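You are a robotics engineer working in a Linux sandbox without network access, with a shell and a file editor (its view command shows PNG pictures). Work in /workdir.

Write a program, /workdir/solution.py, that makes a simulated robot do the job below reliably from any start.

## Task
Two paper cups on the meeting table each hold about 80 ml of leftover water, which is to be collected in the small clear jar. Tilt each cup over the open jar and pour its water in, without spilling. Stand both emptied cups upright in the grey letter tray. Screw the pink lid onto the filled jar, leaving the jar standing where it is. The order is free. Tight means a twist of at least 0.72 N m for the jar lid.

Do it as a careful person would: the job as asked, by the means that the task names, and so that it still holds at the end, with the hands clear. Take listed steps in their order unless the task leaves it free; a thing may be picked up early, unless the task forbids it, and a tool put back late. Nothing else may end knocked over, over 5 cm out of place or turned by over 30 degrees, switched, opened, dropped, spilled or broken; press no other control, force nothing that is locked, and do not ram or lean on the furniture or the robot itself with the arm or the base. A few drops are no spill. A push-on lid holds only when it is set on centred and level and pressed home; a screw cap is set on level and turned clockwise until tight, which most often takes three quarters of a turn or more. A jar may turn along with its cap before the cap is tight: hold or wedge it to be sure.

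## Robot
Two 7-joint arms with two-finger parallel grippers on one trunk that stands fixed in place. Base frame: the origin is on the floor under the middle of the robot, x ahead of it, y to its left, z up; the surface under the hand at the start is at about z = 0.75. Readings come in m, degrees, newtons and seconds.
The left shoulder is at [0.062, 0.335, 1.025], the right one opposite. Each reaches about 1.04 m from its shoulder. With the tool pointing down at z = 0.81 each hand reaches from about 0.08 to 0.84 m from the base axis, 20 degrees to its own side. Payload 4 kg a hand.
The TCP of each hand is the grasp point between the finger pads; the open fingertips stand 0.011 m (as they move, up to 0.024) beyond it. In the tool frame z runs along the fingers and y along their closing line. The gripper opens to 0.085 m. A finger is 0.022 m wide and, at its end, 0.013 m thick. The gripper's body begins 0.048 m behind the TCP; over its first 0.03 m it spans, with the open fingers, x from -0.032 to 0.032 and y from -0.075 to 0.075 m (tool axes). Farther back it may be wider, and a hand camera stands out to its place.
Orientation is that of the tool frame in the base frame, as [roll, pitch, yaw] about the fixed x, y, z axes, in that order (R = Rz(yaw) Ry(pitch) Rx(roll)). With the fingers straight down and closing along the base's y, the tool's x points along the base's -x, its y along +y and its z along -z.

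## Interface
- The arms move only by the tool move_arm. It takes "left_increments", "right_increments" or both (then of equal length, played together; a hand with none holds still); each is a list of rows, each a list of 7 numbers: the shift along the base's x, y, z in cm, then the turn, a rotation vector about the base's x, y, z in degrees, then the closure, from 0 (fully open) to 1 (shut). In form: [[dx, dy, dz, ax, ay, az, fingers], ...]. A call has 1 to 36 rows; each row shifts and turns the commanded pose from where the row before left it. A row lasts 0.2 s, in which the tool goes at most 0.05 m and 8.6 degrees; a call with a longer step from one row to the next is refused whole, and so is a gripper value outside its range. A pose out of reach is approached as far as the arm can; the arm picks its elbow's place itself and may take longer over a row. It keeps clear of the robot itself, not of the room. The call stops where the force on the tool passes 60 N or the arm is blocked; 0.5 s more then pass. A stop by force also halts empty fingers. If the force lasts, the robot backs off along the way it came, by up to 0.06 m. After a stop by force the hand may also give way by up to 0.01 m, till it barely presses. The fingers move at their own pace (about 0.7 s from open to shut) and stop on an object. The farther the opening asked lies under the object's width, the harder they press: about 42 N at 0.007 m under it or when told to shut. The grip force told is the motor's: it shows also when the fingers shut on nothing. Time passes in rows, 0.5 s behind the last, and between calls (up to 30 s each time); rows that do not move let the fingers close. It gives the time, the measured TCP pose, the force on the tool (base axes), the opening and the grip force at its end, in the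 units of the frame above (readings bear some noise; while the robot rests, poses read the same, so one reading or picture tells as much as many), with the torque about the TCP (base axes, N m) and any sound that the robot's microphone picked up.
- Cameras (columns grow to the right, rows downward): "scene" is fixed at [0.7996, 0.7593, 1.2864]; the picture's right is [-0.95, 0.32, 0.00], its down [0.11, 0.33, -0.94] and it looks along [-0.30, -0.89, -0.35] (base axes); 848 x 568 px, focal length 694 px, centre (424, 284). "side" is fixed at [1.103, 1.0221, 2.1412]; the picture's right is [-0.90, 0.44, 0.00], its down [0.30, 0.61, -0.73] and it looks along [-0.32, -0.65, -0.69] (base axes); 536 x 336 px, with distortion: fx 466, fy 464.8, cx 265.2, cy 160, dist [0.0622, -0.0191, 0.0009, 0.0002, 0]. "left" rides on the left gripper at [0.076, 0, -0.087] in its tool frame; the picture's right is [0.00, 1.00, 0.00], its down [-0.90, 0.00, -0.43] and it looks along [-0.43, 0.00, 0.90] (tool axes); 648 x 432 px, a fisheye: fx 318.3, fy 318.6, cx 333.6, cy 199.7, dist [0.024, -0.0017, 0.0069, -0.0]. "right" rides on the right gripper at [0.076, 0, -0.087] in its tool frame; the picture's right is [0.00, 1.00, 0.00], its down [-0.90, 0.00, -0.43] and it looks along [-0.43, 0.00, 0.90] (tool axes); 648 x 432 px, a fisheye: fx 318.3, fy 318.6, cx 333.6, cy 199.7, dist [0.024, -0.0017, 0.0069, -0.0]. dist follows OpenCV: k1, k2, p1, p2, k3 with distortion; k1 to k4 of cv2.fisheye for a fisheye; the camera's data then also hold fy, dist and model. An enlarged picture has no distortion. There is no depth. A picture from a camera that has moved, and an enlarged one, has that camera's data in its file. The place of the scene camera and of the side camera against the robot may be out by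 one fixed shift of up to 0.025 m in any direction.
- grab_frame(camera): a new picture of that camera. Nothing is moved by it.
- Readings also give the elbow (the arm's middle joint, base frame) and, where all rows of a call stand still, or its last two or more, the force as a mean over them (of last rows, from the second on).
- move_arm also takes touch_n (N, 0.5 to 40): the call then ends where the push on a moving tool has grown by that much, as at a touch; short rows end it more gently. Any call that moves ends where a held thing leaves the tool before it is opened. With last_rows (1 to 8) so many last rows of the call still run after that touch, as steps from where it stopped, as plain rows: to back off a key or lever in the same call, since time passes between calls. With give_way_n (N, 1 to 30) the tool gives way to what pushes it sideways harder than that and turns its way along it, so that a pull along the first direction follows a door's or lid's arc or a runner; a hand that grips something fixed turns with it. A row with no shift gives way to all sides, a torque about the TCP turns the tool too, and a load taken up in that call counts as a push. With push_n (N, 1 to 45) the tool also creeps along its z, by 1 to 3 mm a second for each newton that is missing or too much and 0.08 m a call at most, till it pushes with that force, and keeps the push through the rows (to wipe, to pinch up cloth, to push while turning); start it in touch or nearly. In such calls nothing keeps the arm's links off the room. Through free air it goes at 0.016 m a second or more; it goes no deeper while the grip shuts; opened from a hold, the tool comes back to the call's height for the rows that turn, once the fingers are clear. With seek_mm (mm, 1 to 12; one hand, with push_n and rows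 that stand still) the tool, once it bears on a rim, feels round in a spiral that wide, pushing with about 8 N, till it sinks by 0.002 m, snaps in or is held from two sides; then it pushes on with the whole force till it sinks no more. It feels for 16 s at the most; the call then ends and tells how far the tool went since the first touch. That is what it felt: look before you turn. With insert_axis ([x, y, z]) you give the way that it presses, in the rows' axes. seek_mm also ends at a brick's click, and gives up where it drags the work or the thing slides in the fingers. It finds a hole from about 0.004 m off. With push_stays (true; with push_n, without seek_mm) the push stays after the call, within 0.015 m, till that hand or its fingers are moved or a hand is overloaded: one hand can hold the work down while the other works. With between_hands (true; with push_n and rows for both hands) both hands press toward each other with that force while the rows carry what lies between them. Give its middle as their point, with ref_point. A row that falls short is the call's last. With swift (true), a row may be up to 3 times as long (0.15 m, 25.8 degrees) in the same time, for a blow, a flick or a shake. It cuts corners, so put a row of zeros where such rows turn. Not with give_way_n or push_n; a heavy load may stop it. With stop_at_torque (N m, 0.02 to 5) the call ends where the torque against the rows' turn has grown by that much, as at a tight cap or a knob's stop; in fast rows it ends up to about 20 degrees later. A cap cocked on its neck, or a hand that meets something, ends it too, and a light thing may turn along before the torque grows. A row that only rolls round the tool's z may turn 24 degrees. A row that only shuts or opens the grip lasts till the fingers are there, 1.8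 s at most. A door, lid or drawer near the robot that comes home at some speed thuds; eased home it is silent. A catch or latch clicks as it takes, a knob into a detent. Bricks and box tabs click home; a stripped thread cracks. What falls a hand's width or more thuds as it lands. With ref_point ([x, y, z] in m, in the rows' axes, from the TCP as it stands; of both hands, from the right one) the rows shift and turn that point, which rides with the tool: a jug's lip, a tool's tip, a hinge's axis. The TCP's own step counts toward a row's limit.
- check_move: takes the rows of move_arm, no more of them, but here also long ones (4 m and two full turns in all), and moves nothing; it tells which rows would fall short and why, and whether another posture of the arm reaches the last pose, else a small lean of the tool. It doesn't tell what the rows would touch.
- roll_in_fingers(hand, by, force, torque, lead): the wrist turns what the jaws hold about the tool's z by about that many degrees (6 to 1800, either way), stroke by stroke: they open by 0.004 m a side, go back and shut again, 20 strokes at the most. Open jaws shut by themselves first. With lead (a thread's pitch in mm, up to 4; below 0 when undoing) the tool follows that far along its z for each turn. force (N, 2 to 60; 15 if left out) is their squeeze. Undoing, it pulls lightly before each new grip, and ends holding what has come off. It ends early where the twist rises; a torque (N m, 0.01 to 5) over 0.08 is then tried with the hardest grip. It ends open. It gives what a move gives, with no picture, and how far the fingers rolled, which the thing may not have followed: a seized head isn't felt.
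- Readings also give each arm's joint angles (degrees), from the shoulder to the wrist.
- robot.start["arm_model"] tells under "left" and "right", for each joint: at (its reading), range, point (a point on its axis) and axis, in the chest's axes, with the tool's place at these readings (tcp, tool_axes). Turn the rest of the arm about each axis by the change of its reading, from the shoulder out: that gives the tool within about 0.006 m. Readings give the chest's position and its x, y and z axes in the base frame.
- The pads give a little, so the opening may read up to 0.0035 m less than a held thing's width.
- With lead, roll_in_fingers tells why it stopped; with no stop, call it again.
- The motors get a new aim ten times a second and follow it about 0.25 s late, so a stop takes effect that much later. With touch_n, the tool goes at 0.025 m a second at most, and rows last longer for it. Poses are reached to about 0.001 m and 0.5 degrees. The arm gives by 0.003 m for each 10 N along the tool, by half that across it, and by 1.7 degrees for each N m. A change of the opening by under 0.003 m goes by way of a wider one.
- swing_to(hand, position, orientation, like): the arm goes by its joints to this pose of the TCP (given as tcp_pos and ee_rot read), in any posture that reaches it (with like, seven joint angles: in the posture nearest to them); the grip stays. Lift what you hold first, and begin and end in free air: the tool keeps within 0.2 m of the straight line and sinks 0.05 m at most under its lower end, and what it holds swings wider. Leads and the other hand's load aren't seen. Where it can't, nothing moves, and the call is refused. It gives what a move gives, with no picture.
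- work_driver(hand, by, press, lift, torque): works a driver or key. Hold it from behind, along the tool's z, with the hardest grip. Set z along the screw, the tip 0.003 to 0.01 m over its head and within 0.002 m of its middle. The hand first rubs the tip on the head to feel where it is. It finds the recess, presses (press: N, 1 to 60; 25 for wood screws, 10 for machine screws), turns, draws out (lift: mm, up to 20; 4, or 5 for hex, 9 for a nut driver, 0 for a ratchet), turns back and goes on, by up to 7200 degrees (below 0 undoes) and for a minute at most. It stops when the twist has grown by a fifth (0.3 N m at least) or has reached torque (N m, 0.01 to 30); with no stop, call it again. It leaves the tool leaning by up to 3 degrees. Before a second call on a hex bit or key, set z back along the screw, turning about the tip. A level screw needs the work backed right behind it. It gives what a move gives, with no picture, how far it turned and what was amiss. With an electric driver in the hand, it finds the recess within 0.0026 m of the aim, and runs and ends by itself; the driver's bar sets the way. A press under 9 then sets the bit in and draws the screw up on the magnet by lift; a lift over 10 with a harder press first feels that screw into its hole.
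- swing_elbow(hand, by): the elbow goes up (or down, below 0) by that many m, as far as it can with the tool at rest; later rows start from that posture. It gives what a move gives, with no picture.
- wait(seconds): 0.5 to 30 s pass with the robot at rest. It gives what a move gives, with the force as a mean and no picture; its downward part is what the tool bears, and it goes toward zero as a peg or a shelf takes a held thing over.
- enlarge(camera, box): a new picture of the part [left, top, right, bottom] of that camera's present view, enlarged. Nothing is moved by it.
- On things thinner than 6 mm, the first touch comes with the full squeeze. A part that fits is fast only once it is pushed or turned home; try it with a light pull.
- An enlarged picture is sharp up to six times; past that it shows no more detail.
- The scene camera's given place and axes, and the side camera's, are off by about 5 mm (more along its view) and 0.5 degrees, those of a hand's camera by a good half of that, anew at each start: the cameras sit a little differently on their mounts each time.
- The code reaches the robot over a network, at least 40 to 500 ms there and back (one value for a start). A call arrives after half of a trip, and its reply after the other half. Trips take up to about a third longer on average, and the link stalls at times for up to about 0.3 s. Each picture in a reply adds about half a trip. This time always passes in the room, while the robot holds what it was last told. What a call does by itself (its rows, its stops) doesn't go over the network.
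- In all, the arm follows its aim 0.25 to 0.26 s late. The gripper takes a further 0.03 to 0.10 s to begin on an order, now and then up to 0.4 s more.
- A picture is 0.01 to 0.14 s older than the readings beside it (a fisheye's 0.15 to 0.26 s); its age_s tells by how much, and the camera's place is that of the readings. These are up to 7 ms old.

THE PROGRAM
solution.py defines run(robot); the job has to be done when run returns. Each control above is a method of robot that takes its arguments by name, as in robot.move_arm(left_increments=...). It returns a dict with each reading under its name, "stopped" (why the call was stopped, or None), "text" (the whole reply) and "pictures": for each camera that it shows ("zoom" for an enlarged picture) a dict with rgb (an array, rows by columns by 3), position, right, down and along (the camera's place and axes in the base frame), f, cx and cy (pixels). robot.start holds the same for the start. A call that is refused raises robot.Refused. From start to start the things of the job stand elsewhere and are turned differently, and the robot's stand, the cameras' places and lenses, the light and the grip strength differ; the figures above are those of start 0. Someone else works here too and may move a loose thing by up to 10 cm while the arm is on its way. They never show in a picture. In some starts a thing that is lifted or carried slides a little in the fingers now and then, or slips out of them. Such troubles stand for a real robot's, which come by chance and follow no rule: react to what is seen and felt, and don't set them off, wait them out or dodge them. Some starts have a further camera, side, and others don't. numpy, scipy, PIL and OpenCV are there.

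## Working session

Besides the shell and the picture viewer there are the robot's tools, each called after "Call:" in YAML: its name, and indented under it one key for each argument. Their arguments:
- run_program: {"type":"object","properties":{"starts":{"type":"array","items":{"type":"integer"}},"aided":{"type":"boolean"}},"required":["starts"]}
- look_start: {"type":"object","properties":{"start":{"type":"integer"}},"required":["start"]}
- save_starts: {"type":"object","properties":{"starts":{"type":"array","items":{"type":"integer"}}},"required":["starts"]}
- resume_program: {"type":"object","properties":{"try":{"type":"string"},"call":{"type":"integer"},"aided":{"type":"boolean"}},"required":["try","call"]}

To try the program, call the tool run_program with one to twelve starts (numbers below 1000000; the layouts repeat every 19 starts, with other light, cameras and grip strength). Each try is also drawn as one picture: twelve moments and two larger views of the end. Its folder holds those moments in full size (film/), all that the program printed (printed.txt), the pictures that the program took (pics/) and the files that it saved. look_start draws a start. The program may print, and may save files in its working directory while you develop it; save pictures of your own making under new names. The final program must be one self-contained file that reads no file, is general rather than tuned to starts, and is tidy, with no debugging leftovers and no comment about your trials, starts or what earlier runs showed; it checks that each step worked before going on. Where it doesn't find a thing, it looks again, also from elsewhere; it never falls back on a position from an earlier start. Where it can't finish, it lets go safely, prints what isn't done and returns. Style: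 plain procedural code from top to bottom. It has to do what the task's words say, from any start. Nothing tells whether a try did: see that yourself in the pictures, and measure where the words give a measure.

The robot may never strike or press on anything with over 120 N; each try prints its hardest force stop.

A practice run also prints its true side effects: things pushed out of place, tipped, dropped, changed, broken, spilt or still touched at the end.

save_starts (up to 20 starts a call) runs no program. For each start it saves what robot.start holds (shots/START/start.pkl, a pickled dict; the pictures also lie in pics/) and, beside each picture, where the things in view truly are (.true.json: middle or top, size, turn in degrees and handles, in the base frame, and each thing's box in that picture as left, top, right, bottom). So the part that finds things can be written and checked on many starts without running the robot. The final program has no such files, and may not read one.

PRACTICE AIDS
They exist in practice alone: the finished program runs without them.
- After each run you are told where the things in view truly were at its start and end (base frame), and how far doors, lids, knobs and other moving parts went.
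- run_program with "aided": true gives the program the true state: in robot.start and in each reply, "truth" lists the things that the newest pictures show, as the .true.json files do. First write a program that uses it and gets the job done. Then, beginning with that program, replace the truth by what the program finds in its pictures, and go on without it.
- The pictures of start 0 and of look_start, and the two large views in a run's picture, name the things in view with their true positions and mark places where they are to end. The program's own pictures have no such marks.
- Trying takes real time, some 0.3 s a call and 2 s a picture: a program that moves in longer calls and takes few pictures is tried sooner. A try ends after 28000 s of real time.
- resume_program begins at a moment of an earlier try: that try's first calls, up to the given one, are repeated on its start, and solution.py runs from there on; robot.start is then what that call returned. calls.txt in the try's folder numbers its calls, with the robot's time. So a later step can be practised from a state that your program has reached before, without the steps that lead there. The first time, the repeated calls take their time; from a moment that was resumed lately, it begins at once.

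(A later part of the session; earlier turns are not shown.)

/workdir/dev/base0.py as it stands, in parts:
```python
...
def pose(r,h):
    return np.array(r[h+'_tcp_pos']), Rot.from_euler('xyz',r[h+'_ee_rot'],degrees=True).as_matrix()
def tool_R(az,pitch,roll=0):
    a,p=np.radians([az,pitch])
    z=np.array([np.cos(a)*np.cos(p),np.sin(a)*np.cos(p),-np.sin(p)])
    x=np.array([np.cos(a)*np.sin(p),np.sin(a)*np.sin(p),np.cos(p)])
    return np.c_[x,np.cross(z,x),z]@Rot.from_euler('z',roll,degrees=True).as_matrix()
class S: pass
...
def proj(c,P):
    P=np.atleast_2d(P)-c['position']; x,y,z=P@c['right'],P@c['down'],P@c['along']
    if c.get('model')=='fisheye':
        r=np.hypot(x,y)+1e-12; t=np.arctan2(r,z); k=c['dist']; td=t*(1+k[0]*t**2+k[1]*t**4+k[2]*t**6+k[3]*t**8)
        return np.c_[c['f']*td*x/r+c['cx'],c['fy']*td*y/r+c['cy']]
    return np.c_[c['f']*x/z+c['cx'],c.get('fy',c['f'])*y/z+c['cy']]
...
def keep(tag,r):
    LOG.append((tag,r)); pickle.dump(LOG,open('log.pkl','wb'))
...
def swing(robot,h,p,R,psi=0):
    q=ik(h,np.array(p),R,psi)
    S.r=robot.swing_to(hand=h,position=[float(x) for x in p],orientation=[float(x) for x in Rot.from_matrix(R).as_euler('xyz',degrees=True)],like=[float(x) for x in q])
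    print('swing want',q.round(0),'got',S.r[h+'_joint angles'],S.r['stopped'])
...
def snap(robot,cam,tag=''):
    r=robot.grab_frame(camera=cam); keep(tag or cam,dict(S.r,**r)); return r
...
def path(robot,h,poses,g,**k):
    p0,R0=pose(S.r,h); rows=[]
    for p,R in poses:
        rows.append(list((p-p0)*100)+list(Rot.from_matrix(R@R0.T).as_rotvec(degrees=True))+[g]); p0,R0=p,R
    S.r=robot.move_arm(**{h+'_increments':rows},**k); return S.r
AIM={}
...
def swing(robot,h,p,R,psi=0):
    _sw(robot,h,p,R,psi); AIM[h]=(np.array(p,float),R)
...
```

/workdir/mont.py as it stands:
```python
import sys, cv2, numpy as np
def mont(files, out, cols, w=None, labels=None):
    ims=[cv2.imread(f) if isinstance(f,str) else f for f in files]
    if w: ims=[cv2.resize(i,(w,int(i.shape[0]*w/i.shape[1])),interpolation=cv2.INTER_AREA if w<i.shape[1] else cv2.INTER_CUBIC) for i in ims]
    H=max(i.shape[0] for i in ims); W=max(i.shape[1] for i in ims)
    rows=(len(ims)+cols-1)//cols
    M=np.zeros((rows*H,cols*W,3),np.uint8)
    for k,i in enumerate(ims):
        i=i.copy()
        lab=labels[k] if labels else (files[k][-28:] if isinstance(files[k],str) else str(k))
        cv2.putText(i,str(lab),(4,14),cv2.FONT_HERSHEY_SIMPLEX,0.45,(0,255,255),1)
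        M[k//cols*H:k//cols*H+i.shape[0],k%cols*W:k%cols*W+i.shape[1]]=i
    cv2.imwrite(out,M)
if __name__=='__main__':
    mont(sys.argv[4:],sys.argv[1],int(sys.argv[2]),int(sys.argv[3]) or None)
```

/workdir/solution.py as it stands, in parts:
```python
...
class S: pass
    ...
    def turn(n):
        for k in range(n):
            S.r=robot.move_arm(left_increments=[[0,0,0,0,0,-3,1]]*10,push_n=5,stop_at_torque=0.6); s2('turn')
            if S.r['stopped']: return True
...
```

```bash
cd /workdir; cat > dev/m2.py <<'E'
import pickle, numpy as np, sys
sys.path.insert(0,'dev'); sys.path.insert(0,'.'); from base0 import *
from mont import mont
ims=[]
for i,h in ((0,'right'),(2,'right'),(9,'right'),(4,'left')):
    s=pickle.load(open(f'shots/{i}/start.pkl','rb')); c=s['pictures'][h]; p,R=pose(s,h)
    print(R.T@(c['position']-p), R.T@c['along'], c['f'],c['cx'],c['cy'],s[h+'_finger_gap'])
    K=6; im=cv2.resize(np.clip(255*(c['rgb'][...,::-1]/255.)**0.55,0,255).astype(np.uint8),None,fx=K,fy=K,interpolation=cv2.INTER_CUBIC)
    for sg in (-1,1):
        g=0.0425*sg; o=(0.0425+0.0065)*sg
        P=np.array([[.011,o,.011],[.011,g,.011],[-.011,g,.011],[-.011,g,-.0265],[.011,g,-.0265],[.011,g,.011]])
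        uv=(proj(c,p+P@R.T)+0.5)*K
        cv2.polylines(im,[uv.astype(np.int32)],False,(0,0,255),1)
    ims.append(np.hstack([im[225*K:375*K,165*K:245*K],im[225*K:375*K,425*K:505*K]]))
mont(ims,'v/a.png',2,800)
E
python3 dev/m2.py
```

```text
[ 0.0759 -0.0007 -0.0879] [-4.308e-01 -3.000e-04  9.024e-01] 318.3 333.6 199.7 0.085
[ 0.0761 -0.0008 -0.0881] [-4.299e-01  8.000e-04  9.029e-01] 318.3 333.6 199.7 0.0852
[ 0.0756  0.0005 -0.0882] [-4.300e-01  4.000e-04  9.028e-01] 318.3 333.6 199.7 0.0853
[ 0.0769    -0.0006494 -0.085599 ] [-4.30200000e-01  8.75683515e-04  9.02799847e-01] 318.3 333.6 199.7 0.0851
```

View /workdir/v/a.png

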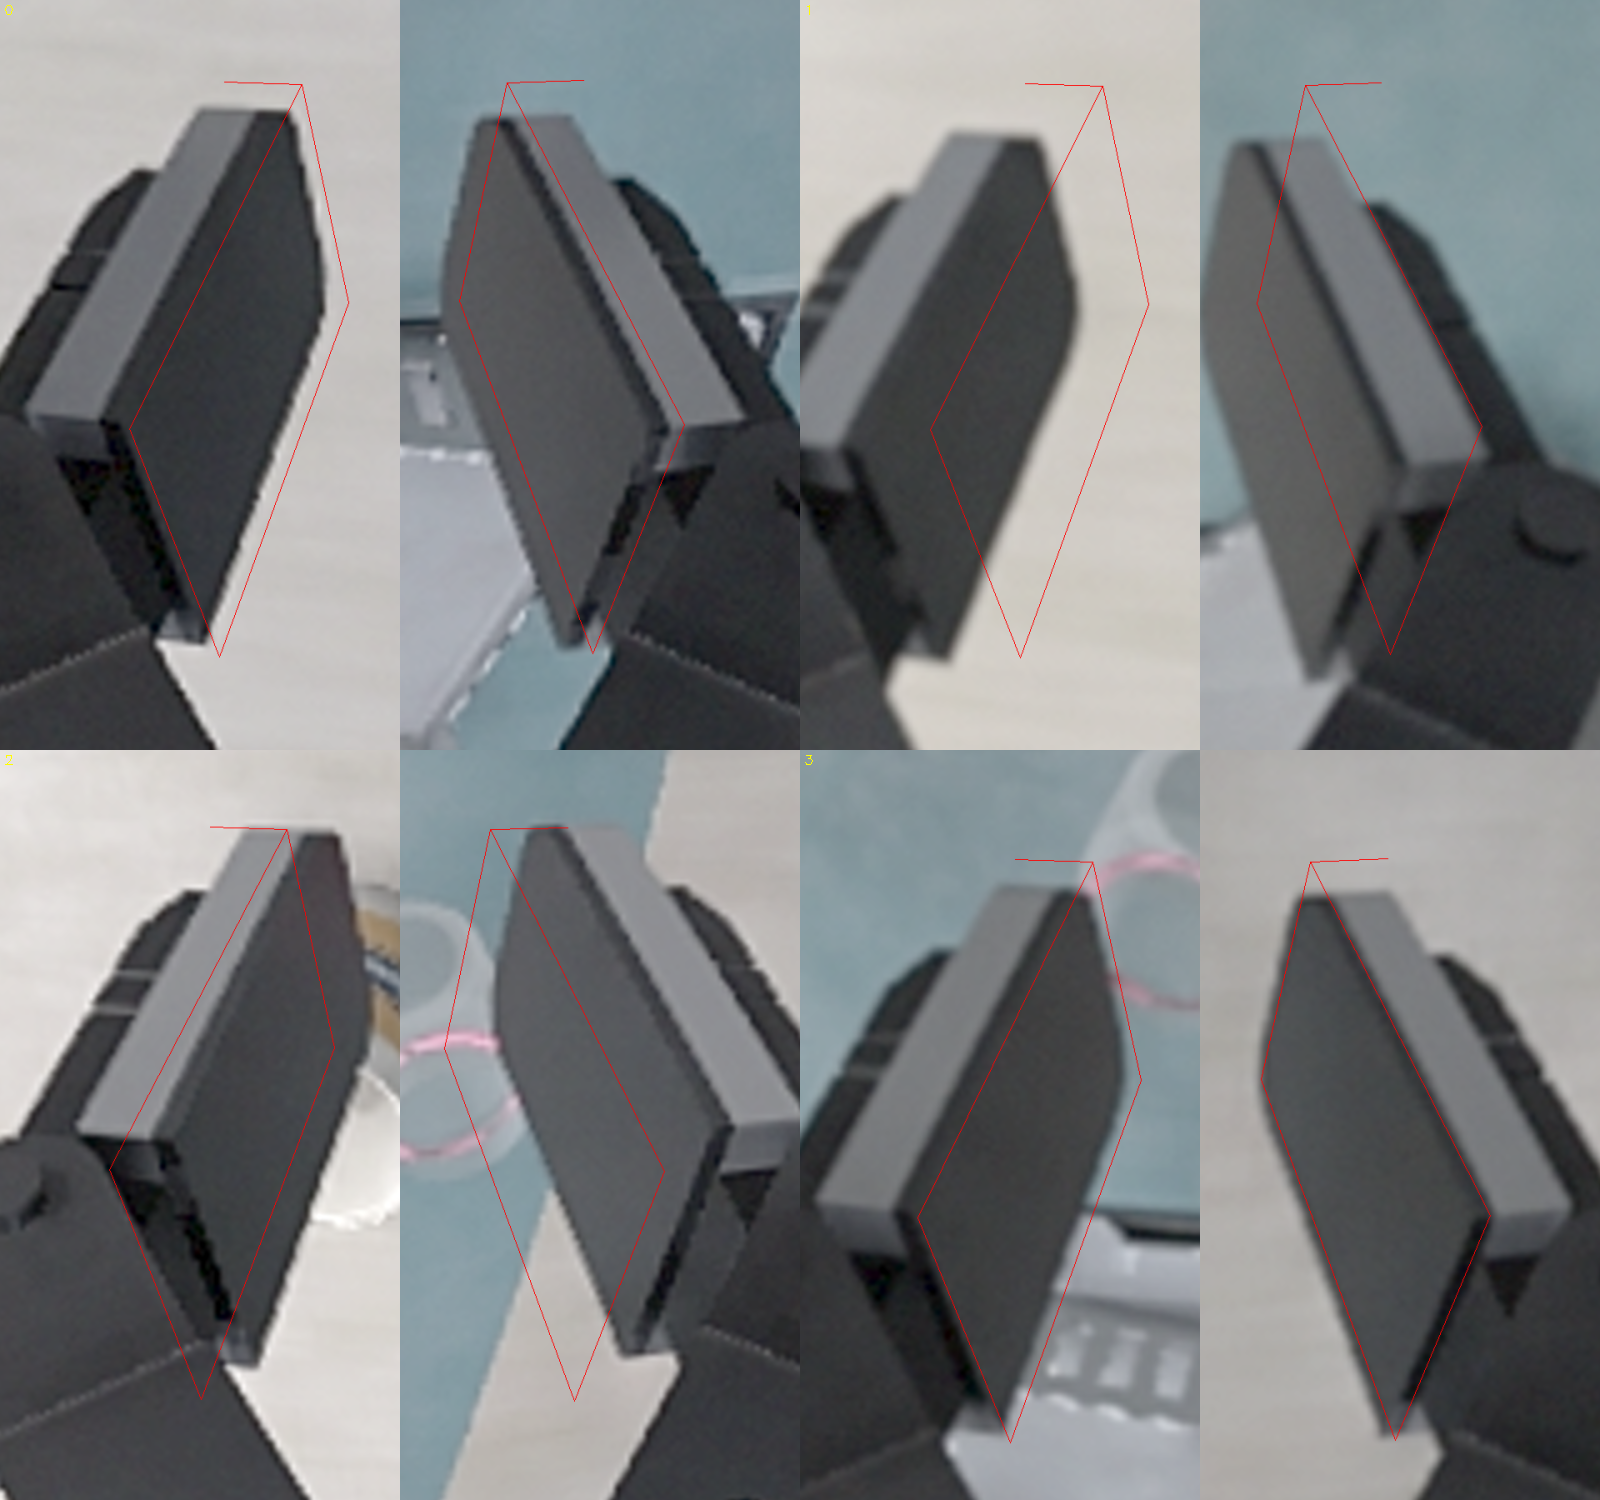

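```bash
cd /workdir; cat dev/base0.py > solution.py; cat >> solution.py <<'E'
def run(robot):
    S.r=robot.start; keep('start',S.r); done=set()
    for h in ('left','right','left'):
        if h in done: continue
        sg=1 if h=='left' else -1
        try: swing(robot,h,[0.45,0.36*sg,1.2],tool_R(0,90)); done.add(h)
        except robot.Refused as e: print(h,e)
    for x,z,pit in ((0.45,1.2,90),(0.5,1.22,70),(0.52,1.25,48)):
        rows={}
        for h,sg in (('left',1),('right',-1)):
            p=np.array([x,0.36*sg,z]); R=tool_R(0,pit); p0,R0=AIM[h]; AIM[h]=(p,R)
            rows[h+'_increments']=[list((p-p0)*25)+list(Rot.from_matrix(R@R0.T).as_rotvec(degrees=True)/4)+[0]]*4+[[0]*7]
        S.r=robot.move_arm(**rows)
        for h in ('left','right'): snap(robot,h)
    print(S.r['t'],S.r['left_joint angles'],S.r['right_joint angles'])
E
python3 - <<'E'
import pickle,sys
sys.path.insert(0,'/workdir/dev'); from base0 import *
for t,r in pickle.load(open('/workdir/runs/003_start9/log.pkl','rb')):
    if t=='right':
        c=r['pictures']['right']; p,R=pose(r,'right'); print((R.T@(c['position']-p)*1000).round(1),(R.T@c['along']).round(4),end='; ')
E
```

```text
[ 78.1  -0.6 -86.3] [-4.305e-01 -4.000e-04  9.027e-01]; [ 77.7  -0.5 -86.2] [-0.4326 -0.0011  0.9016]; [ 78.3  -0.3 -86.5] [-4.310e-01  9.000e-04  9.025e-01]; [ 78.2  -0.4 -86.3] [-4.304e-01  2.000e-04  9.026e-01]; [ 78.2  -0.  -86.6] [-4.307e-01 -3.000e-04  9.025e-01]; [ 77.3   1.8 -86.2] [-4.307e-01  7.000e-04  9.025e-01]; [ 77.3   1.2 -86.3] [-4.307e-01 -4.000e-04  9.024e-01]; [ 77.    1.4 -86.5] [-4.302e-01 -6.000e-04  9.027e-01]; [ 76.8   1.7 -86.7] [-0.4292 -0.0014  0.9032]; [ 76.3   1.8 -86.6] [-0.429   0.      0.9033]; [ 76.5   2.1 -86.6] [-4.297e-01 -9.000e-04  9.031e-01]; [ 76.3   1.5 -86.4] [-4.297e-01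  6.000e-04  9.030e-01]; [ 75.8   1.5 -86.7] [-0.43    0.      0.9028]; [ 77.8  -0.3 -86.6] [-0.4292  0.0014  0.9032]; [ 77.9  -0.1 -86.2] [-0.4289 -0.0012  0.9034]; 
```

Call:
run_program:
  starts: [19,20,21,22,23,24,25,26,27,28]
  aided: true

```text
start 19: the program ran to its end; ended at 23 s after 11 calls; force stops 0; side effects: none; picture: runs/009_start19/film.png
truly, at the start (base frame, m): paper cup middle [0.311, 0.008, 0.806], turned 15.0 degrees; plastic jar middle [0.496, 0.013, 0.796], turned 171.0 degrees; letter tray top [0.865, -0.218, 0.754], turned 168.0 degrees; paper cup middle [0.407, -0.276, 0.806], turned -12.0 degrees; jar lid middle [0.32, -0.15, 0.757], turned -90.0 degrees
truly, at the end (base frame, m): paper cup middle [0.311, 0.008, 0.806], turned 15.0 degrees; plastic jar middle [0.496, 0.013, 0.796], turned 171.0 degrees; letter tray top [0.865, -0.218, 0.754], turned 168.0 degrees; paper cup middle [0.407, -0.276, 0.806], turned -12.0 degrees
swing want [ -4.  11.   0.  65.   0. 103.   4.] got [-3.2, 11.5, 2.2, 65.1, -0.6, 103.3, 5.1] None
swing want [ -4.  11.  -0.  65.   0. 103.   4.] got [-3.6, 11.6, 1.2, 65.1, -0.1, 103.2, 4.8] None
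21.8 [-4.4, -8.0, 2.0, 91.0, -4.7, 55.2, 7.5] [-5.2, -7.8, 1.6, 90.6, -5.4, 55.7, 8.3]

start 20: the program ran to its end; ended at 24 s after 11 calls; force stops 0; side effects: none; picture: runs/009_start20/film.png
truly, at the start (base frame, m): paper cup middle [0.669, 0.31, 0.806], turned -21.0 degrees; plastic jar middle [0.695, 0.09, 0.796], turned 178.0 degrees; letter tray top [0.983, 0.031, 0.754], turned 105.0 degrees; paper cup middle [0.631, -0.433, 0.806], turned 147.0 degrees
truly, at the end (base frame, m): paper cup middle [0.669, 0.31, 0.806], turned -21.0 degrees; plastic jar middle [0.695, 0.09, 0.796], turned 178.0 degrees; letter tray top [0.983, 0.031, 0.754], turned 105.0 degrees; paper cup middle [0.631, -0.433, 0.806], turned 147.0 degrees
swing want [ -4.  11.   0.  65.   0. 103.   4.] got [-4.8, 11.8, -0.3, 64.8, 0.0, 103.5, 4.5] None
swing want [ -4.  11.  -0.  65.   0. 103.   4.] got [-1.9, 11.7, 4.0, 65.0, -0.9, 103.4, 5.5] None
23.0 [-6.6, -7.8, 0.2, 90.6, -5.4, 55.6, 8.4] [-2.6, -8.0, 3.7, 90.9, -4.6, 55.4, 7.5]

start 21: the program ran to its end; ended at 22 s after 11 calls; force stops 0; side effects: none; picture: runs/009_start21/film.png
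truly, at the start (base frame, m): paper cup middle [0.601, 0.062, 0.806], turned 145.0 degrees; plastic jar middle [0.416, -0.281, 0.796], turned -103.0 degrees; letter tray top [0.961, -0.074, 0.754], turned -35.0 degrees; paper cup middle [0.575, -0.418, 0.806], turned -75.0 degrees; jar lid middle [0.42, -0.15, 0.757], turned -90.0 degrees
truly, at the end (base frame, m): paper cup middle [0.601, 0.062, 0.806], turned 145.0 degrees; plastic jar middle [0.416, -0.281, 0.796], turned -103.0 degrees; letter tray top [0.961, -0.074, 0.754], turned -35.0 degrees; paper cup middle [0.575, -0.418, 0.806], turned -75.0 degrees
swing want [ -4.  11.   0.  65.   0. 103.   4.] got [-4.3, 11.7, 0.2, 64.9, 0.0, 103.4, 4.7] None
swing want [ -4.  11.  -0.  65.   0. 103.   4.] got [-1.7, 11.7, 4.0, 64.8, -0.8, 103.6, 5.3] None
21.2 [-6.0, -7.8, 0.8, 90.8, -5.3, 55.4, 8.1] [-2.7, -8.1, 3.8, 91.1, -4.8, 55.1, 7.7]

start 22: the program ran to its end; ended at 23 s after 11 calls; force stops 0; side effects: none; picture: runs/009_start22/film.png
truly, at the start (base frame, m): paper cup middle [0.534, 0.296, 0.806], turned -99.0 degrees; plastic jar middle [0.383, -0.262, 0.796], turned -107.0 degrees; letter tray top [0.972, -0.045, 0.754], turned -103.0 degrees; paper cup middle [0.577, -0.435, 0.806], turned -71.0 degrees; jar lid middle [0.42, -0.15, 0.757], turned -90.0 degrees
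truly, at the end (base frame, m): paper cup middle [0.534, 0.296, 0.806], turned -99.0 degrees; plastic jar middle [0.383, -0.262, 0.796], turned -107.0 degrees; letter tray top [0.972, -0.045, 0.754], turned -103.0 degrees; paper cup middle [0.577, -0.435, 0.806], turned -71.0 degrees
swing want [ -4.  11.   0.  65.   0. 103.   4.] got [-2.2, 11.7, 3.4, 64.9, -0.8, 103.5, 5.5] None
swing want [ -4.  11.  -0.  65.   0. 103.   4.] got [-3.8, 11.7, 1.0, 64.9, -0.1, 103.5, 5.0] None
22.1 [-3.2, -7.9, 2.8, 90.6, -4.1, 55.6, 7.0] [-5.4, -8.0, 1.6, 90.9, -5.7, 55.4, 8.6]

start 23: the program ran to its end; ended at 21 s after 11 calls; force stops 0; side effects: none; picture: runs/009_start23/film.png
truly, at the start (base frame, m): paper cup middle [0.548, 0.105, 0.806], turned -105.0 degrees; plastic jar middle [0.59, -0.093, 0.796], turned -48.0 degrees; letter tray top [0.997, -0.143, 0.754], turned -10.0 degrees; paper cup middle [0.371, -0.459, 0.806], turned -164.0 degrees; jar lid middle [0.37, -0.2, 0.757], turned -90.0 degrees
truly, at the end (base frame, m): paper cup middle [0.548, 0.105, 0.806], turned -105.0 degrees; plastic jar middle [0.59, -0.093, 0.796], turned -48.0 degrees; letter tray top [0.997, -0.143, 0.754], turned -10.0 degrees; paper cup middle [0.371, -0.459, 0.806], turned -164.0 degrees
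swing want [ -4.  11.   0.  65.   0. 103.   4.] got [-3.3, 11.6, 1.9, 65.0, -0.4, 103.4, 4.9] None
swing want [ -4.  11.  -0.  65.   0. 103.   4.] got [-1.7, 11.7, 4.0, 64.8, -0.7, 103.6, 5.3] None
20.3 [-4.6, -8.0, 1.8, 90.9, -4.7, 55.3, 7.8] [-2.6, -8.1, 3.5, 90.9, -4.2, 55.3, 7.2]

start 24: the program ran to its end; ended at 25 s after 11 calls; force stops 0; side effects: none; picture: runs/009_start24/film.png
truly, at the start (base frame, m): paper cup middle [0.887, 0.24, 0.806], turned -132.0 degrees; plastic jar middle [0.801, -0.172, 0.796], turned 102.0 degrees; letter tray top [1.084, -0.12, 0.754], turned -74.0 degrees; paper cup middle [0.695, -0.345, 0.806], turned -6.0 degrees; jar lid middle [0.67, -0.1, 0.757], turned -90.0 degrees
truly, at the end (base frame, m): paper cup middle [0.887, 0.24, 0.806], turned -132.0 degrees; plastic jar middle [0.801, -0.172, 0.796], turned 102.0 degrees; letter tray top [1.084, -0.12, 0.754], turned -74.0 degrees; paper cup middle [0.695, -0.345, 0.806], turned -6.0 degrees
swing want [ -4.  11.   0.  65.   0. 103.   4.] got [-5.3, 11.7, -0.8, 65.0, 0.0, 103.3, 4.6] None
swing want [ -4.  11.  -0.  65.   0. 103.   4.] got [-5.3, 11.9, -1.2, 64.7, 0.4, 103.6, 4.2] None
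23.5 [-7.1, -7.9, 0.1, 90.8, -6.0, 55.5, 9.0] [-7.5, -7.9, -0.3, 90.8, -5.7, 55.5, 8.7]

start 25: the program ran to its end; ended at 27 s after 11 calls; force stops 0; side effects: none; picture: runs/009_start25/film.png
truly, at the start (base frame, m): paper cup middle [0.732, 0.199, 0.806], turned -143.0 degrees; plastic jar middle [0.556, 0.047, 0.796], turned 161.0 degrees; letter tray top [1.012, -0.191, 0.754], turned -73.0 degrees; paper cup middle [0.644, -0.409, 0.806], turned -161.0 degrees; jar lid middle [0.62, -0.1, 0.757], turned -90.0 degrees
truly, at the end (base frame, m): paper cup middle [0.732, 0.199, 0.806], turned -143.0 degrees; plastic jar middle [0.556, 0.047, 0.796], turned 161.0 degrees; letter tray top [1.012, -0.191, 0.754], turned -73.0 degrees; paper cup middle [0.644, -0.409, 0.806], turned -161.0 degrees
swing want [ -4.  11.   0.  65.   0. 103.   4.] got [-6.5, 11.7, -2.6, 65.0, 0.6, 103.2, 3.8] None
swing want [ -4.  11.  -0.  65.   0. 103.   4.] got [-5.6, 11.7, -1.3, 64.9, 0.2, 103.4, 4.3] None
25.5 [-8.8, -7.8, -1.5, 90.7, -5.9, 55.5, 8.8] [-7.6, -7.9, -0.3, 90.9, -6.1, 55.3, 8.9]

start 26: the program ran to its end; ended at 22 s after 11 calls; force stops 0; side effects: none; picture: runs/009_start26/film.png
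truly, at the start (base frame, m): paper cup middle [0.546, 0.25, 0.806], turned 20.0 degrees; plastic jar middle [0.524, -0.166, 0.796], turned -159.0 degrees; letter tray top [0.821, 0.094, 0.754], turned -147.0 degrees; paper cup middle [0.506, -0.325, 0.806], turned 51.0 degrees; jar lid middle [0.42, -0.15, 0.757], turned -90.0 degrees
truly, at the end (base frame, m): paper cup middle [0.546, 0.25, 0.806], turned 20.0 degrees; plastic jar middle [0.524, -0.166, 0.796], turned -159.0 degrees; letter tray top [0.821, 0.094, 0.754], turned -147.0 degrees; paper cup middle [0.506, -0.325, 0.806], turned 51.0 degrees
swing want [ -4.  11.   0.  65.   0. 103.   4.] got [-5.1, 11.7, -0.6, 64.9, 0.1, 103.4, 4.4] None
swing want [ -4.  11.  -0.  65.   0. 103.   4.] got [-6.7, 12.0, -2.9, 64.4, 0.7, 103.7, 4.1] None
21.3 [-7.0, -8.0, 0.2, 90.8, -5.9, 55.4, 8.6] [-9.3, -7.8, -1.8, 90.7, -6.2, 55.3, 8.8]

start 27: the program ran to its end; ended at 21 s after 11 calls; force stops 0; side effects: none; picture: runs/009_start27/film.png
truly, at the start (base frame, m): paper cup middle [0.604, 0.142, 0.806], turned -137.0 degrees; plastic jar middle [0.466, -0.259, 0.796], turned -59.0 degrees; letter tray top [0.907, -0.326, 0.754], turned -146.0 degrees; paper cup middle [0.411, -0.474, 0.806], turned -165.0 degrees; jar lid middle [0.37, -0.2, 0.757], turned -90.0 degrees
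truly, at the end (base frame, m): paper cup middle [0.604, 0.142, 0.806], turned -137.0 degrees; plastic jar middle [0.466, -0.259, 0.796], turned -59.0 degrees; letter tray top [0.907, -0.326, 0.754], turned -146.0 degrees; paper cup middle [0.411, -0.474, 0.806], turned -165.0 degrees
swing want [ -4.  11.   0.  65.   0. 103.   4.] got [-2.9, 11.6, 2.5, 65.0, -0.6, 103.5, 5.3] None
swing want [ -4.  11.  -0.  65.   0. 103.   4.] got [-2.3, 11.8, 3.3, 64.8, -0.8, 103.6, 5.1] None
21.2 [-4.1, -7.9, 2.5, 90.8, -5.0, 55.4, 8.0] [-3.2, -7.7, 3.0, 90.4, -4.6, 55.9, 7.5]

start 28: the program ran to its end; ended at 23 s after 11 calls; force stops 0; side effects: none; picture: runs/009_start28/film.png
truly, at the start (base frame, m): paper cup middle [0.625, 0.376, 0.806], turned -168.0 degrees; plastic jar middle [0.67, 0.054, 0.796], turned -9.0 degrees; letter tray top [0.987, -0.087, 0.754], turned -78.0 degrees; paper cup middle [0.657, -0.313, 0.806], turned -122.0 degrees; jar lid middle [0.57, -0.1, 0.757], turned -90.0 degrees
truly, at the end (base frame, m): paper cup middle [0.625, 0.376, 0.806], turned -168.0 degrees; plastic jar middle [0.67, 0.054, 0.796], turned -9.0 degrees; letter tray top [0.987, -0.087, 0.754], turned -78.0 degrees; paper cup middle [0.657, -0.313, 0.806], turned -122.0 degrees
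swing want [ -4.  11.   0.  65.   0. 103.   4.] got [-2.8, 11.6, 2.7, 65.0, -0.7, 103.4, 5.4] None
swing want [ -4.  11.  -0.  65.   0. 103.   4.] got [-5.9, 11.9, -2.1, 64.7, 0.6, 103.6, 4.0] None
22.1 [-3.7, -7.9, 2.6, 90.7, -4.8, 55.7, 7.7] [-8.4, -7.9, -1.3, 91.0, -5.7, 55.3, 8.5]
```

```bash
cd /workdir; sed -i "s/^    print('swing want'.*/    pass/; s/^    print(S.r\['t'\],S.r\['left_joint.*//" solution.py
```

```text
(no output)
```

Call:
run_program:
  starts: [29,30,31,32,33,34,35,36,37]
  aided: true

```text
start 29: the program ran to its end; ended at 20 s after 11 calls; force stops 0; side effects: none; picture: runs/010_start29/film.png
truly, at the start (base frame, m): paper cup middle [0.619, 0.263, 0.806], turned 141.0 degrees; plastic jar middle [0.619, -0.099, 0.796], turned 0.0 degrees; letter tray top [0.855, -0.271, 0.754], turned -109.0 degrees; paper cup middle [0.558, -0.457, 0.806], turned 162.0 degrees; jar lid middle [0.42, -0.15, 0.757], turned -90.0 degrees
truly, at the end (base frame, m): paper cup middle [0.619, 0.263, 0.806], turned 141.0 degrees; plastic jar middle [0.619, -0.099, 0.796], turned 0.0 degrees; letter tray top [0.855, -0.271, 0.754], turned -109.0 degrees; paper cup middle [0.558, -0.457, 0.806], turned 162.0 degrees

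start 30: the program ran to its end; ended at 23 s after 11 calls; force stops 0; side effects: none; picture: runs/010_start30/film.png
truly, at the start (base frame, m): paper cup middle [0.675, 0.185, 0.806], turned 55.0 degrees; plastic jar middle [0.65, -0.176, 0.796], turned -91.0 degrees; letter tray top [1.034, 0.148, 0.754], turned 69.0 degrees; paper cup middle [0.787, -0.311, 0.806], turned 137.0 degrees; jar lid middle [0.62, -0.05, 0.757], turned -90.0 degrees
truly, at the end (base frame, m): paper cup middle [0.675, 0.185, 0.806], turned 55.0 degrees; plastic jar middle [0.65, -0.176, 0.796], turned -91.0 degrees; letter tray top [1.034, 0.148, 0.754], turned 69.0 degrees; paper cup middle [0.787, -0.311, 0.806], turned 137.0 degrees

start 31: the program ran to its end; ended at 21 s after 11 calls; force stops 0; side effects: none; picture: runs/010_start31/film.png
truly, at the start (base frame, m): paper cup middle [0.747, 0.293, 0.806], turned 41.0 degrees; plastic jar middle [0.674, 0.0, 0.796], turned -156.0 degrees; letter tray top [0.985, -0.072, 0.754], turned -107.0 degrees; paper cup middle [0.774, -0.319, 0.806], turned -36.0 degrees; jar lid middle [0.57, -0.1, 0.757], turned -90.0 degrees
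truly, at the end (base frame, m): paper cup middle [0.747, 0.293, 0.806], turned 41.0 degrees; plastic jar middle [0.674, 0.0, 0.796], turned -156.0 degrees; letter tray top [0.985, -0.072, 0.754], turned -107.0 degrees; paper cup middle [0.774, -0.319, 0.806], turned -36.0 degrees

start 32: the program ran to its end; ended at 23 s after 11 calls; force stops 0; side effects: none; picture: runs/010_start32/film.png
truly, at the start (base frame, m): paper cup middle [0.605, 0.272, 0.806], turned -143.0 degrees; plastic jar middle [0.763, 0.092, 0.796], turned 32.0 degrees; letter tray top [0.912, -0.177, 0.754], turned 78.0 degrees; paper cup middle [0.789, -0.401, 0.806], turned 98.0 degrees; jar lid middle [0.62, -0.05, 0.757], turned -90.0 degrees
truly, at the end (base frame, m): paper cup middle [0.605, 0.272, 0.806], turned -143.0 degrees; plastic jar middle [0.763, 0.092, 0.796], turned 32.0 degrees; letter tray top [0.912, -0.177, 0.754], turned 78.0 degrees; paper cup middle [0.789, -0.401, 0.806], turned 98.0 degrees

start 33: the program ran to its end; ended at 21 s after 11 calls; force stops 0; side effects: none; picture: runs/010_start33/film.png
truly, at the start (base frame, m): paper cup middle [0.684, 0.421, 0.806], turned 45.0 degrees; plastic jar middle [0.782, -0.081, 0.796], turned -163.0 degrees; letter tray top [0.972, 0.029, 0.754], turned -179.0 degrees; paper cup middle [0.615, -0.402, 0.806], turned -34.0 degrees; jar lid middle [0.62, -0.05, 0.757], turned -90.0 degrees
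truly, at the end (base frame, m): paper cup middle [0.684, 0.421, 0.806], turned 45.0 degrees; plastic jar middle [0.782, -0.081, 0.796], turned -163.0 degrees; letter tray top [0.972, 0.029, 0.754], turned -179.0 degrees; paper cup middle [0.615, -0.402, 0.806], turned -34.0 degrees

start 34: the program ran to its end; ended at 22 s after 11 calls; force stops 0; side effects: none; picture: runs/010_start34/film.png
truly, at the start (base frame, m): paper cup middle [0.262, 0.533, 0.806], turned -123.0 degrees; plastic jar middle [0.543, 0.362, 0.796], turned -60.0 degrees; letter tray top [0.585, 0.866, 0.754], turned -162.0 degrees; paper cup middle [0.81, 0.326, 0.806], turned -16.0 degrees; jar lid middle [0.438, 0.438, 0.757], turned -45.0 degrees
truly, at the end (base frame, m): paper cup middle [0.262, 0.533, 0.806], turned -123.0 degrees; plastic jar middle [0.543, 0.362, 0.796], turned -60.0 degrees; letter tray top [0.585, 0.866, 0.754], turned -162.0 degrees; paper cup middle [0.81, 0.326, 0.806], turned -16.0 degrees

start 35: the program ran to its end; ended at 25 s after 11 calls; force stops 0; side effects: none; picture: runs/010_start35/film.png
truly, at the start (base frame, m): paper cup middle [0.378, 0.82, 0.806], turned -28.0 degrees; plastic jar middle [0.512, 0.324, 0.796], turned -26.0 degrees; letter tray top [0.611, 0.583, 0.754], turned 51.0 degrees; paper cup middle [0.835, 0.329, 0.806], turned 91.0 degrees; jar lid middle [0.438, 0.438, 0.757], turned -45.0 degrees; letter tray middle [0.611, 0.583, 0.782], turned 51.0 degrees
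truly, at the end (base frame, m): paper cup middle [0.378, 0.82, 0.806], turned -28.0 degrees; plastic jar middle [0.512, 0.324, 0.796], turned -26.0 degrees; letter tray top [0.611, 0.583, 0.754], turned 51.0 degrees; paper cup middle [0.835, 0.329, 0.806], turned 91.0 degrees

start 36: the program ran to its end; ended at 21 s after 11 calls; force stops 0; side effects: none; picture: runs/010_start36/film.png
truly, at the start (base frame, m): paper cup middle [0.35, 0.214, 0.806], turned -73.0 degrees; plastic jar middle [0.522, -0.273, 0.796], turned -8.0 degrees; letter tray top [0.976, -0.093, 0.754], turned -145.0 degrees; paper cup middle [0.468, -0.391, 0.806], turned -110.0 degrees; jar lid middle [0.42, -0.15, 0.757], turned -90.0 degrees
truly, at the end (base frame, m): paper cup middle [0.35, 0.214, 0.806], turned -73.0 degrees; plastic jar middle [0.522, -0.273, 0.796], turned -8.0 degrees; letter tray top [0.976, -0.093, 0.754], turned -145.0 degrees; paper cup middle [0.468, -0.391, 0.806], turned -110.0 degrees

start 37: the program ran to its end; ended at 24 s after 11 calls; force stops 0; side effects: none; picture: runs/010_start37/film.png
truly, at the start (base frame, m): paper cup middle [0.384, 0.012, 0.806], turned 64.0 degrees; plastic jar middle [0.503, 0.018, 0.796], turned 94.0 degrees; letter tray top [0.834, 0.028, 0.754], turned 114.0 degrees; paper cup middle [0.591, -0.41, 0.806], turned -60.0 degrees; jar lid middle [0.42, -0.15, 0.757], turned -90.0 degrees
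truly, at the end (base frame, m): paper cup middle [0.384, 0.012, 0.806], turned 64.0 degrees; plastic jar middle [0.503, 0.018, 0.796], turned 94.0 degrees; letter tray top [0.834, 0.028, 0.754], turned 114.0 degrees; paper cup middle [0.591, -0.41, 0.806], turned -60.0 degrees
```

```bash
cd /workdir; python3 -c "
import cv2,glob
from mont import mont
f=sorted(glob.glob('runs/010_start34/pics/*_left.png'))[1:]+sorted(glob.glob('runs/009_start23/pics/*_right.png'))[1:]
mont(f,'v/a.png',3,600)"
```

```text
(no output)
```

View /workdir/v/a.png

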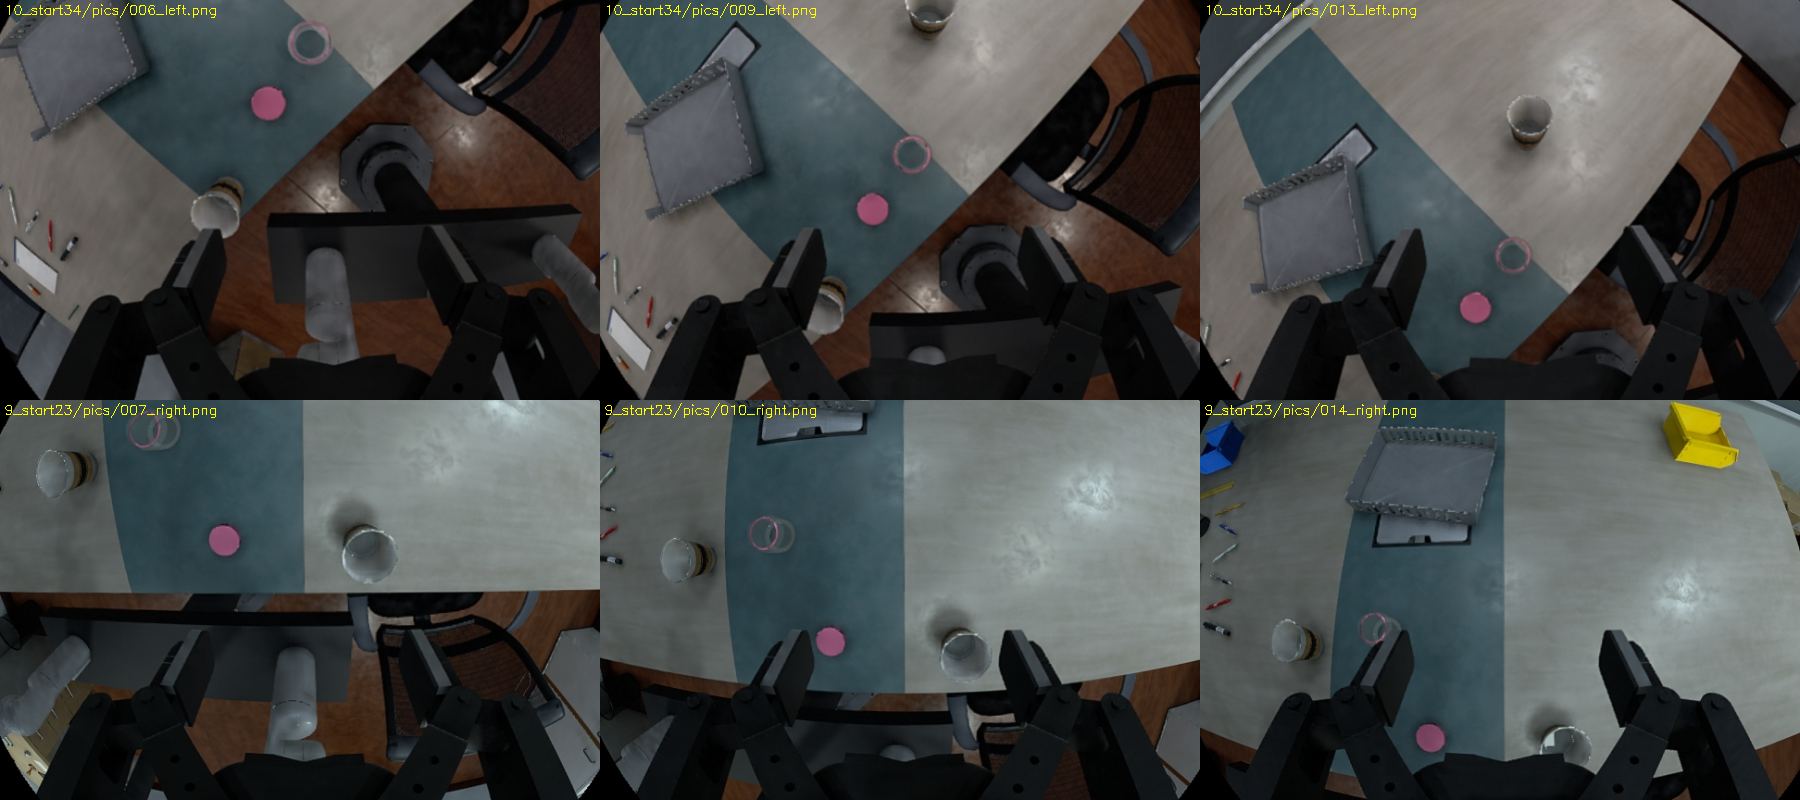

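```bash
cd /workdir; mkdir -p src; cat > src/00_head.py <<'E'
"""Pour two paper cups into the jar, stand them in the letter tray, screw the lid on."""
import itertools

import cv2
import numpy as np
from scipy.spatial.transform import Rotation

# Sizes of the things (m). Heights count from the surface that a thing stands on.
TABLE = 0.75
CUP_HEIGHT, CUP_RIM = 0.112, 0.0445
SLEEVE_LOW, SLEEVE_HIGH = (0.0318, 0.022), (0.0400, 0.088)    # radius, height
JAR_HEIGHT, JAR_RADIUS = 0.093, 0.036
RING_RADIUS, RING_HEIGHT = 0.029, 0.079
LID_RADIUS, LID_HEIGHT = 0.0305, 0.015
TRAY_HALF, TRAY_WALL, TRAY_FLOOR = np.array([0.1275, 0.1725]), 0.065, 0.004

# The robot.
HANDS = ("left", "right")
SIDE = {"left": 1, "right": -1}
OTHER = {"left": "right", "right": "left"}
SHOULDER = {hand: np.array([0.062, 0.335 * SIDE[hand], 1.025]) for hand in HANDS}
UPPER_ARM, FOREARM, HAND_LENGTH = 0.4208, 0.3143, 0.3095
FULL_GAP = 0.085
CAMERA_MOUNT = np.array([0.076, 0.0, -0.087])
UP = np.array([0.0, 0.0, 1.0])
E
cat > src/10_geom.py <<'E'


# ---------------------------------------------------------------- geometry

def unit(v):
    return v / np.maximum(np.linalg.norm(v, axis=-1, keepdims=True), 1e-12)


def heading(degrees):
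    """Level unit vectors that point this many degrees left of the base's x."""
    a = np.radians(degrees)
    return np.stack([np.cos(a), np.sin(a), np.zeros_like(a)], -1)


def bearing(v):
    return np.degrees(np.arctan2(v[..., 1], v[..., 0]))


def wrap(degrees):
    return (degrees + 180) % 360 - 180


def at(xy, height):
    """Points at a height over the table."""
    xy = np.asarray(xy, float)[..., :2]
    return np.concatenate([xy, np.full(xy.shape[:-1] + (1,), TABLE + height)], -1)


def turn(axis, degrees):
    return Rotation.from_rotvec(np.multiply.outer(degrees, axis), degrees=True).as_matrix()


def tool_axes(azimuth, pitch):
    """Tool frames with a level closing line, the camera on top and the fingers pitched down."""
    ahead, p = heading(azimuth), np.radians(pitch)
    z = ahead * np.cos(p) - UP * np.sin(p)
    x = ahead * np.sin(p) + UP * np.cos(p)
    return np.stack([x, np.cross(z, x), z], -1)


def grid(*axes):
    return np.stack(np.meshgrid(*axes, indexing="ij"), -1).reshape(-1, len(axes))
E
cat > src/20_pics.py <<'E'


# ---------------------------------------------------------------- pictures

def with_features(picture):
    """The picture with maps of how pink, how tan and how bright each pixel is."""
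    rgb = cv2.GaussianBlur(picture["rgb"].astype(np.float32), (0, 0), 0.7)
    r, g, b = cv2.split(rgb)
    total = r + g + b + 30
    light = np.log(total)
    return dict(picture, pink=np.minimum(r - g, 2 * (b - g)) / total, tan=np.minimum(r - b, 3 * (g - b)) / total,
                light=light, colour=cv2.merge([light, 5 * (r - g) / total, 5 * (b - g) / total]))


def project(view, points):
    """Pixels of base-frame points in a fisheye view."""
    axes = np.array([view["right"], view["down"], view["along"]])
    x, y, z = np.moveaxis((points - view["position"]) @ axes.T, -1, 0)
    r = np.hypot(x, y) + 1e-9
    angle = np.arctan2(r, z)
    scale = angle * np.polyval([*view["dist"][::-1], 1], angle * angle) / r
    return np.stack([view["f"] * x * scale + view["cx"], view["fy"] * y * scale + view["cy"]], -1)


def sample(image, pixels):
    """The image's values at these pixels, NaN outside it."""
    flat = pixels.reshape(-1, 2).astype(np.float32)
    padded = np.pad(flat, ((0, -len(flat) % 1024), (0, 0))).reshape(-1, 1024, 2)
    values = cv2.remap(image, padded, None, cv2.INTER_LINEAR, borderValue=(np.nan,) * 4)
    return values.reshape(-1, *image.shape[2:])[:len(flat)].reshape(pixels.shape[:-1] + image.shape[2:])


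def across(view, image, curve, width):
    """The image left of, on and right of a curve (..., n, 3), this many pixels to either side."""
    pixels = project(view, curve)
    left = unit(np.gradient(pixels, axis=-2))[..., ::-1] * [1, -1] * width
    return sample(image, pixels + left), sample(image, pixels), sample(image, pixels - left)


def steps(view, feature, curves, width, full):
    """For each point of the curves, from -1 to 1, how much higher a feature is on their left."""
    sides = [across(view, view[feature], curve, width) for curve in curves]
    return np.nan_to_num(np.concatenate([np.tanh((left - right) / full) for left, _, right in sides], -1))


def edges(view, curves, width, full):
    """For each point of the curves, from 0 to 1, how much the colour changes across them."""
    sides = [across(view, view["colour"], curve, width) for curve in curves]
    change = np.concatenate([np.linalg.norm(left - right, axis=-1) for left, _, right in sides], -1)
    return np.nan_to_num(np.tanh(change / full))


def line(a, b, count):
    return a[..., None, :] + np.linspace(0, 1, count)[:, None] * (b - a)[..., None, :]


def arc(centre, radius, azimuth, start, stop, count):
    """Level arcs, with their ends given in degrees from an azimuth."""
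    return centre[..., None, :] + radius * heading(np.asarray(azimuth)[..., None] + np.linspace(start, stop, count))


def climb(score, guess, step, widths):
    """Search ever finer grids round a guess, one for each edge width. Gives the best and its score."""
    best, step = np.array(guess, float), np.array(step, float)
    offsets = grid(*[np.arange(-2, 3)] * len(best))
    for width in widths:
        tried = best + offsets * step
        scores = score(tried, width)
        best, step = tried[scores.argmax()], step * 0.55
    return best, scores.max()
E
cat > dev/data.py <<'E'
import pickle, glob, json, numpy as np
def lib(*upto):
    import os
    src=''.join(open(f).read() for f in sorted(glob.glob('/workdir/src/*.py')))
    g={}; exec(compile(src,'lib','exec'),g); return g
def truth(n):
    T={}
    for f in glob.glob(f'/workdir/shots/{n%19}/pics/*.true.json'):
        for o in json.load(open(f))['things']:
            if 'top' in o: T['tray']=np.array([*o['top'][:2],o['yaw']])
            elif 'cup' in o['name']: T.setdefault('cups',set()).add(tuple(o['centre'][:2]))
            elif o['name']=='jar lid': T['lid']=np.array(o['centre'][:2])
            elif o['name']=='plastic jar': T['jar']=np.array(o['centre'][:2])
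    T['cups']=np.array(sorted(T['cups']))
    if 'lid' not in T: T['lid']=np.array({5:(.67,-.1),6:(.62,-.1),14:(.62,-.05)}[n%19])
    return T
def survey(n):
    return pickle.load(open(glob.glob(f'/workdir/runs/0[01][09]_start{n}/log.pkl')[0],'rb'))
E
cat > dev/m3.py <<'E'
import sys; sys.path[:0]=['dev','.']
from data import *; globals().update(lib())
from base0 import pose
from mont import mont
from scipy.optimize import minimize
def tool_view(pics):
    light=np.mean([with_features(p)['light'] for p in pics],0)
    c=np.cos(np.radians(25.5)); s=np.sin(np.radians(25.5))
    return dict(pics[0],light=light,position=CAMERA_MOUNT,right=np.array([0,1.,0]),down=np.array([-c,0,-s]),along=np.array([-s,0,c]))
def curves(g,k):
    out=[]
    for s in (-1,1):
        P=lambda x,y,z:np.array([x,s*y,z])
        cs=[line(P(.011,g+.0055,k[0]),P(.011,g+.001,k[0]),6),line(P(.006,g,k[1]),P(-.006,g,k[1]),10),line(P(k[2],g,.005),P(k[2],g,-.022),16)]
        out+= [c if s<0 else c[::-1] for c in cs]
    out.append(line(np.array([.0195,-.012,k[3]]),np.array([.0195,.012,k[3]]),8))
    return out
V=[]
for n in range(19,38):
    L=survey(n)
    for h in HANDS: V.append((n,h,tool_view([r['pictures'][h] for t,r in L if h in r['pictures']]),L[-1][1][h+'_finger_gap']))
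def fit(v,k):
    C=curves(.0425,k)
    sc=lambda x,w:steps(v,'light',[c[None]-x[:,None] for c in C],w,1.0).mean(-1)
    G=grid(*[np.arange(-.008,.0081,.001)]*3); x=G[sc(G,2).argmax()]
    return climb(sc,x,[.0005]*3,[1.5,1,1,1,1])
k=np.array([.0095,.011,-.011,-.0485])
for it in range(3):
    X=[fit(v,k) for n,h,v,g in V]; O=np.array([x for x,s in X]); print('mean',(O.mean(0)*1e3).round(2),'sd',(O.std(0)*1e3).round(2),'score',np.round([s for x,s in X],2).min(),np.mean([s for x,s in X]))
    for j in (0,2,3):
        ds=np.arange(-.002,.00201,.0001); sc=[]
        for d in ds:
            kk=k.copy(); kk[j]+=d; C=curves(.0425,kk)
            sc.append(np.mean([steps(v[2],'light',[c-o for c in C],1,1.0).mean() for v,o in zip(V,O)]))
        if j!=2: k[j]+=ds[np.argmax(sc)]
        else: print('x edge off',ds[np.argmax(sc)])
    print(k)
print(np.c_[O*1e3,[s for x,s in X]].round(1).tolist())
ims=[]
for (n,h,v,g),o in list(zip(V,O))[:6]:
    im=cv2.cvtColor(np.clip((v['light']-3.4)*85,0,255).astype(np.uint8),cv2.COLOR_GRAY2BGR); im=cv2.resize(im,None,fx=2,fy=2)
    for c in curves(.0425,k): cv2.polylines(im,[((project(v,c-o)+.5)*2).astype(np.int32)],False,(0,0,255),1)
    ims.append(im[440:830,330:1000])
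mont(ims,'v/a.png',3,600)
pickle.dump({(n,h):o for (n,h,v,g),o in zip(V,O)},open('dev/off.pkl','wb'))
E
python3 dev/m3.py
```

```text
mean [-0.53 -0.55  0.9 ] sd [2.66 2.85 3.54] score 0.25 0.3708523
x edge off 8.673617379884035e-19
[ 0.0075  0.011  -0.011  -0.0503]
mean [-0.62 -0.4   1.41] sd [2.19 2.63 3.23] score 0.27 0.40331447
x edge off 0.00020000000000000096
[ 0.0072  0.011  -0.011  -0.0523]
mean [-0.83 -0.31  1.78] sd [1.99 2.56 3.16] score 0.28 0.4118496
x edge off 0.00020000000000000096
[ 0.0071  0.011  -0.011  -0.0537]
[[1.6, 3.2, -1.3, 0.6], [0.6, 0.4, 2.8, 0.4], [0.2, 0.1, -3.8, 0.4], [-3.9, -1.3, 0.4, 0.3], [-0.4, 3.8, 1.2, 0.4], [-5.4, -2.3, 7.5, 0.5], [-1.3, -0.4, -0.9, 0.4], [-1.0, -2.0, 2.8, 0.4], [3.9, -4.1, -4.1, 0.4], [2.4, 1.3, -3.4, 0.5], [-0.7, 0.2, -3.2, 0.4], [1.3, -2.0, 4.0, 0.3], [1.2, 3.0, -3.4, 0.4], [0.4, 1.8, 2.4, 0.3], [1.1, -0.4, -2.2, 0.5], [-1.0, -0.1, 3.5, 0.4], [0.1, 1.5, 3.0, 0.5], [-3.2, -7.5, 2.8, 0.4], [-1.1, 2.7, 3.5, 0.4], [-0.9, -1.5, -0.8, 0.4], [-1.4, 0.6, 2.1, 0.5], [-0.7, 1.4, 7.7, 0.5], [-2.7, 2.5, 2.6, 0.4], [-0.2, 2.9, 3.7, 0.3], [1.1, 2.8, 1.8, 0.4], [-6.5, 1.7, 8.7, 0.4], [0.5, -3.7, 0.9, 0.5], [0.5, -2.3, -1.9, 0.3], [-1.8, 0.1, 1.1, 0.4], [-1.0, -0.5, 5.2, 0.3], [-1.3, -6.0, 0.2, 0.4], [-1.0, -0.6, 3.6, 0.3], [-3.5, 2.4, 4.0, 0.5], [-2.5, -2.1, 4.3, 0.3], [-2.1, -3.0, 1.3, 0.5], [0.1, -2.0, 3.0, 0.4], [-1.9, 0.5, 5.2, 0.5], [-1.1, -2.8, 3.5, 0.4]]
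```

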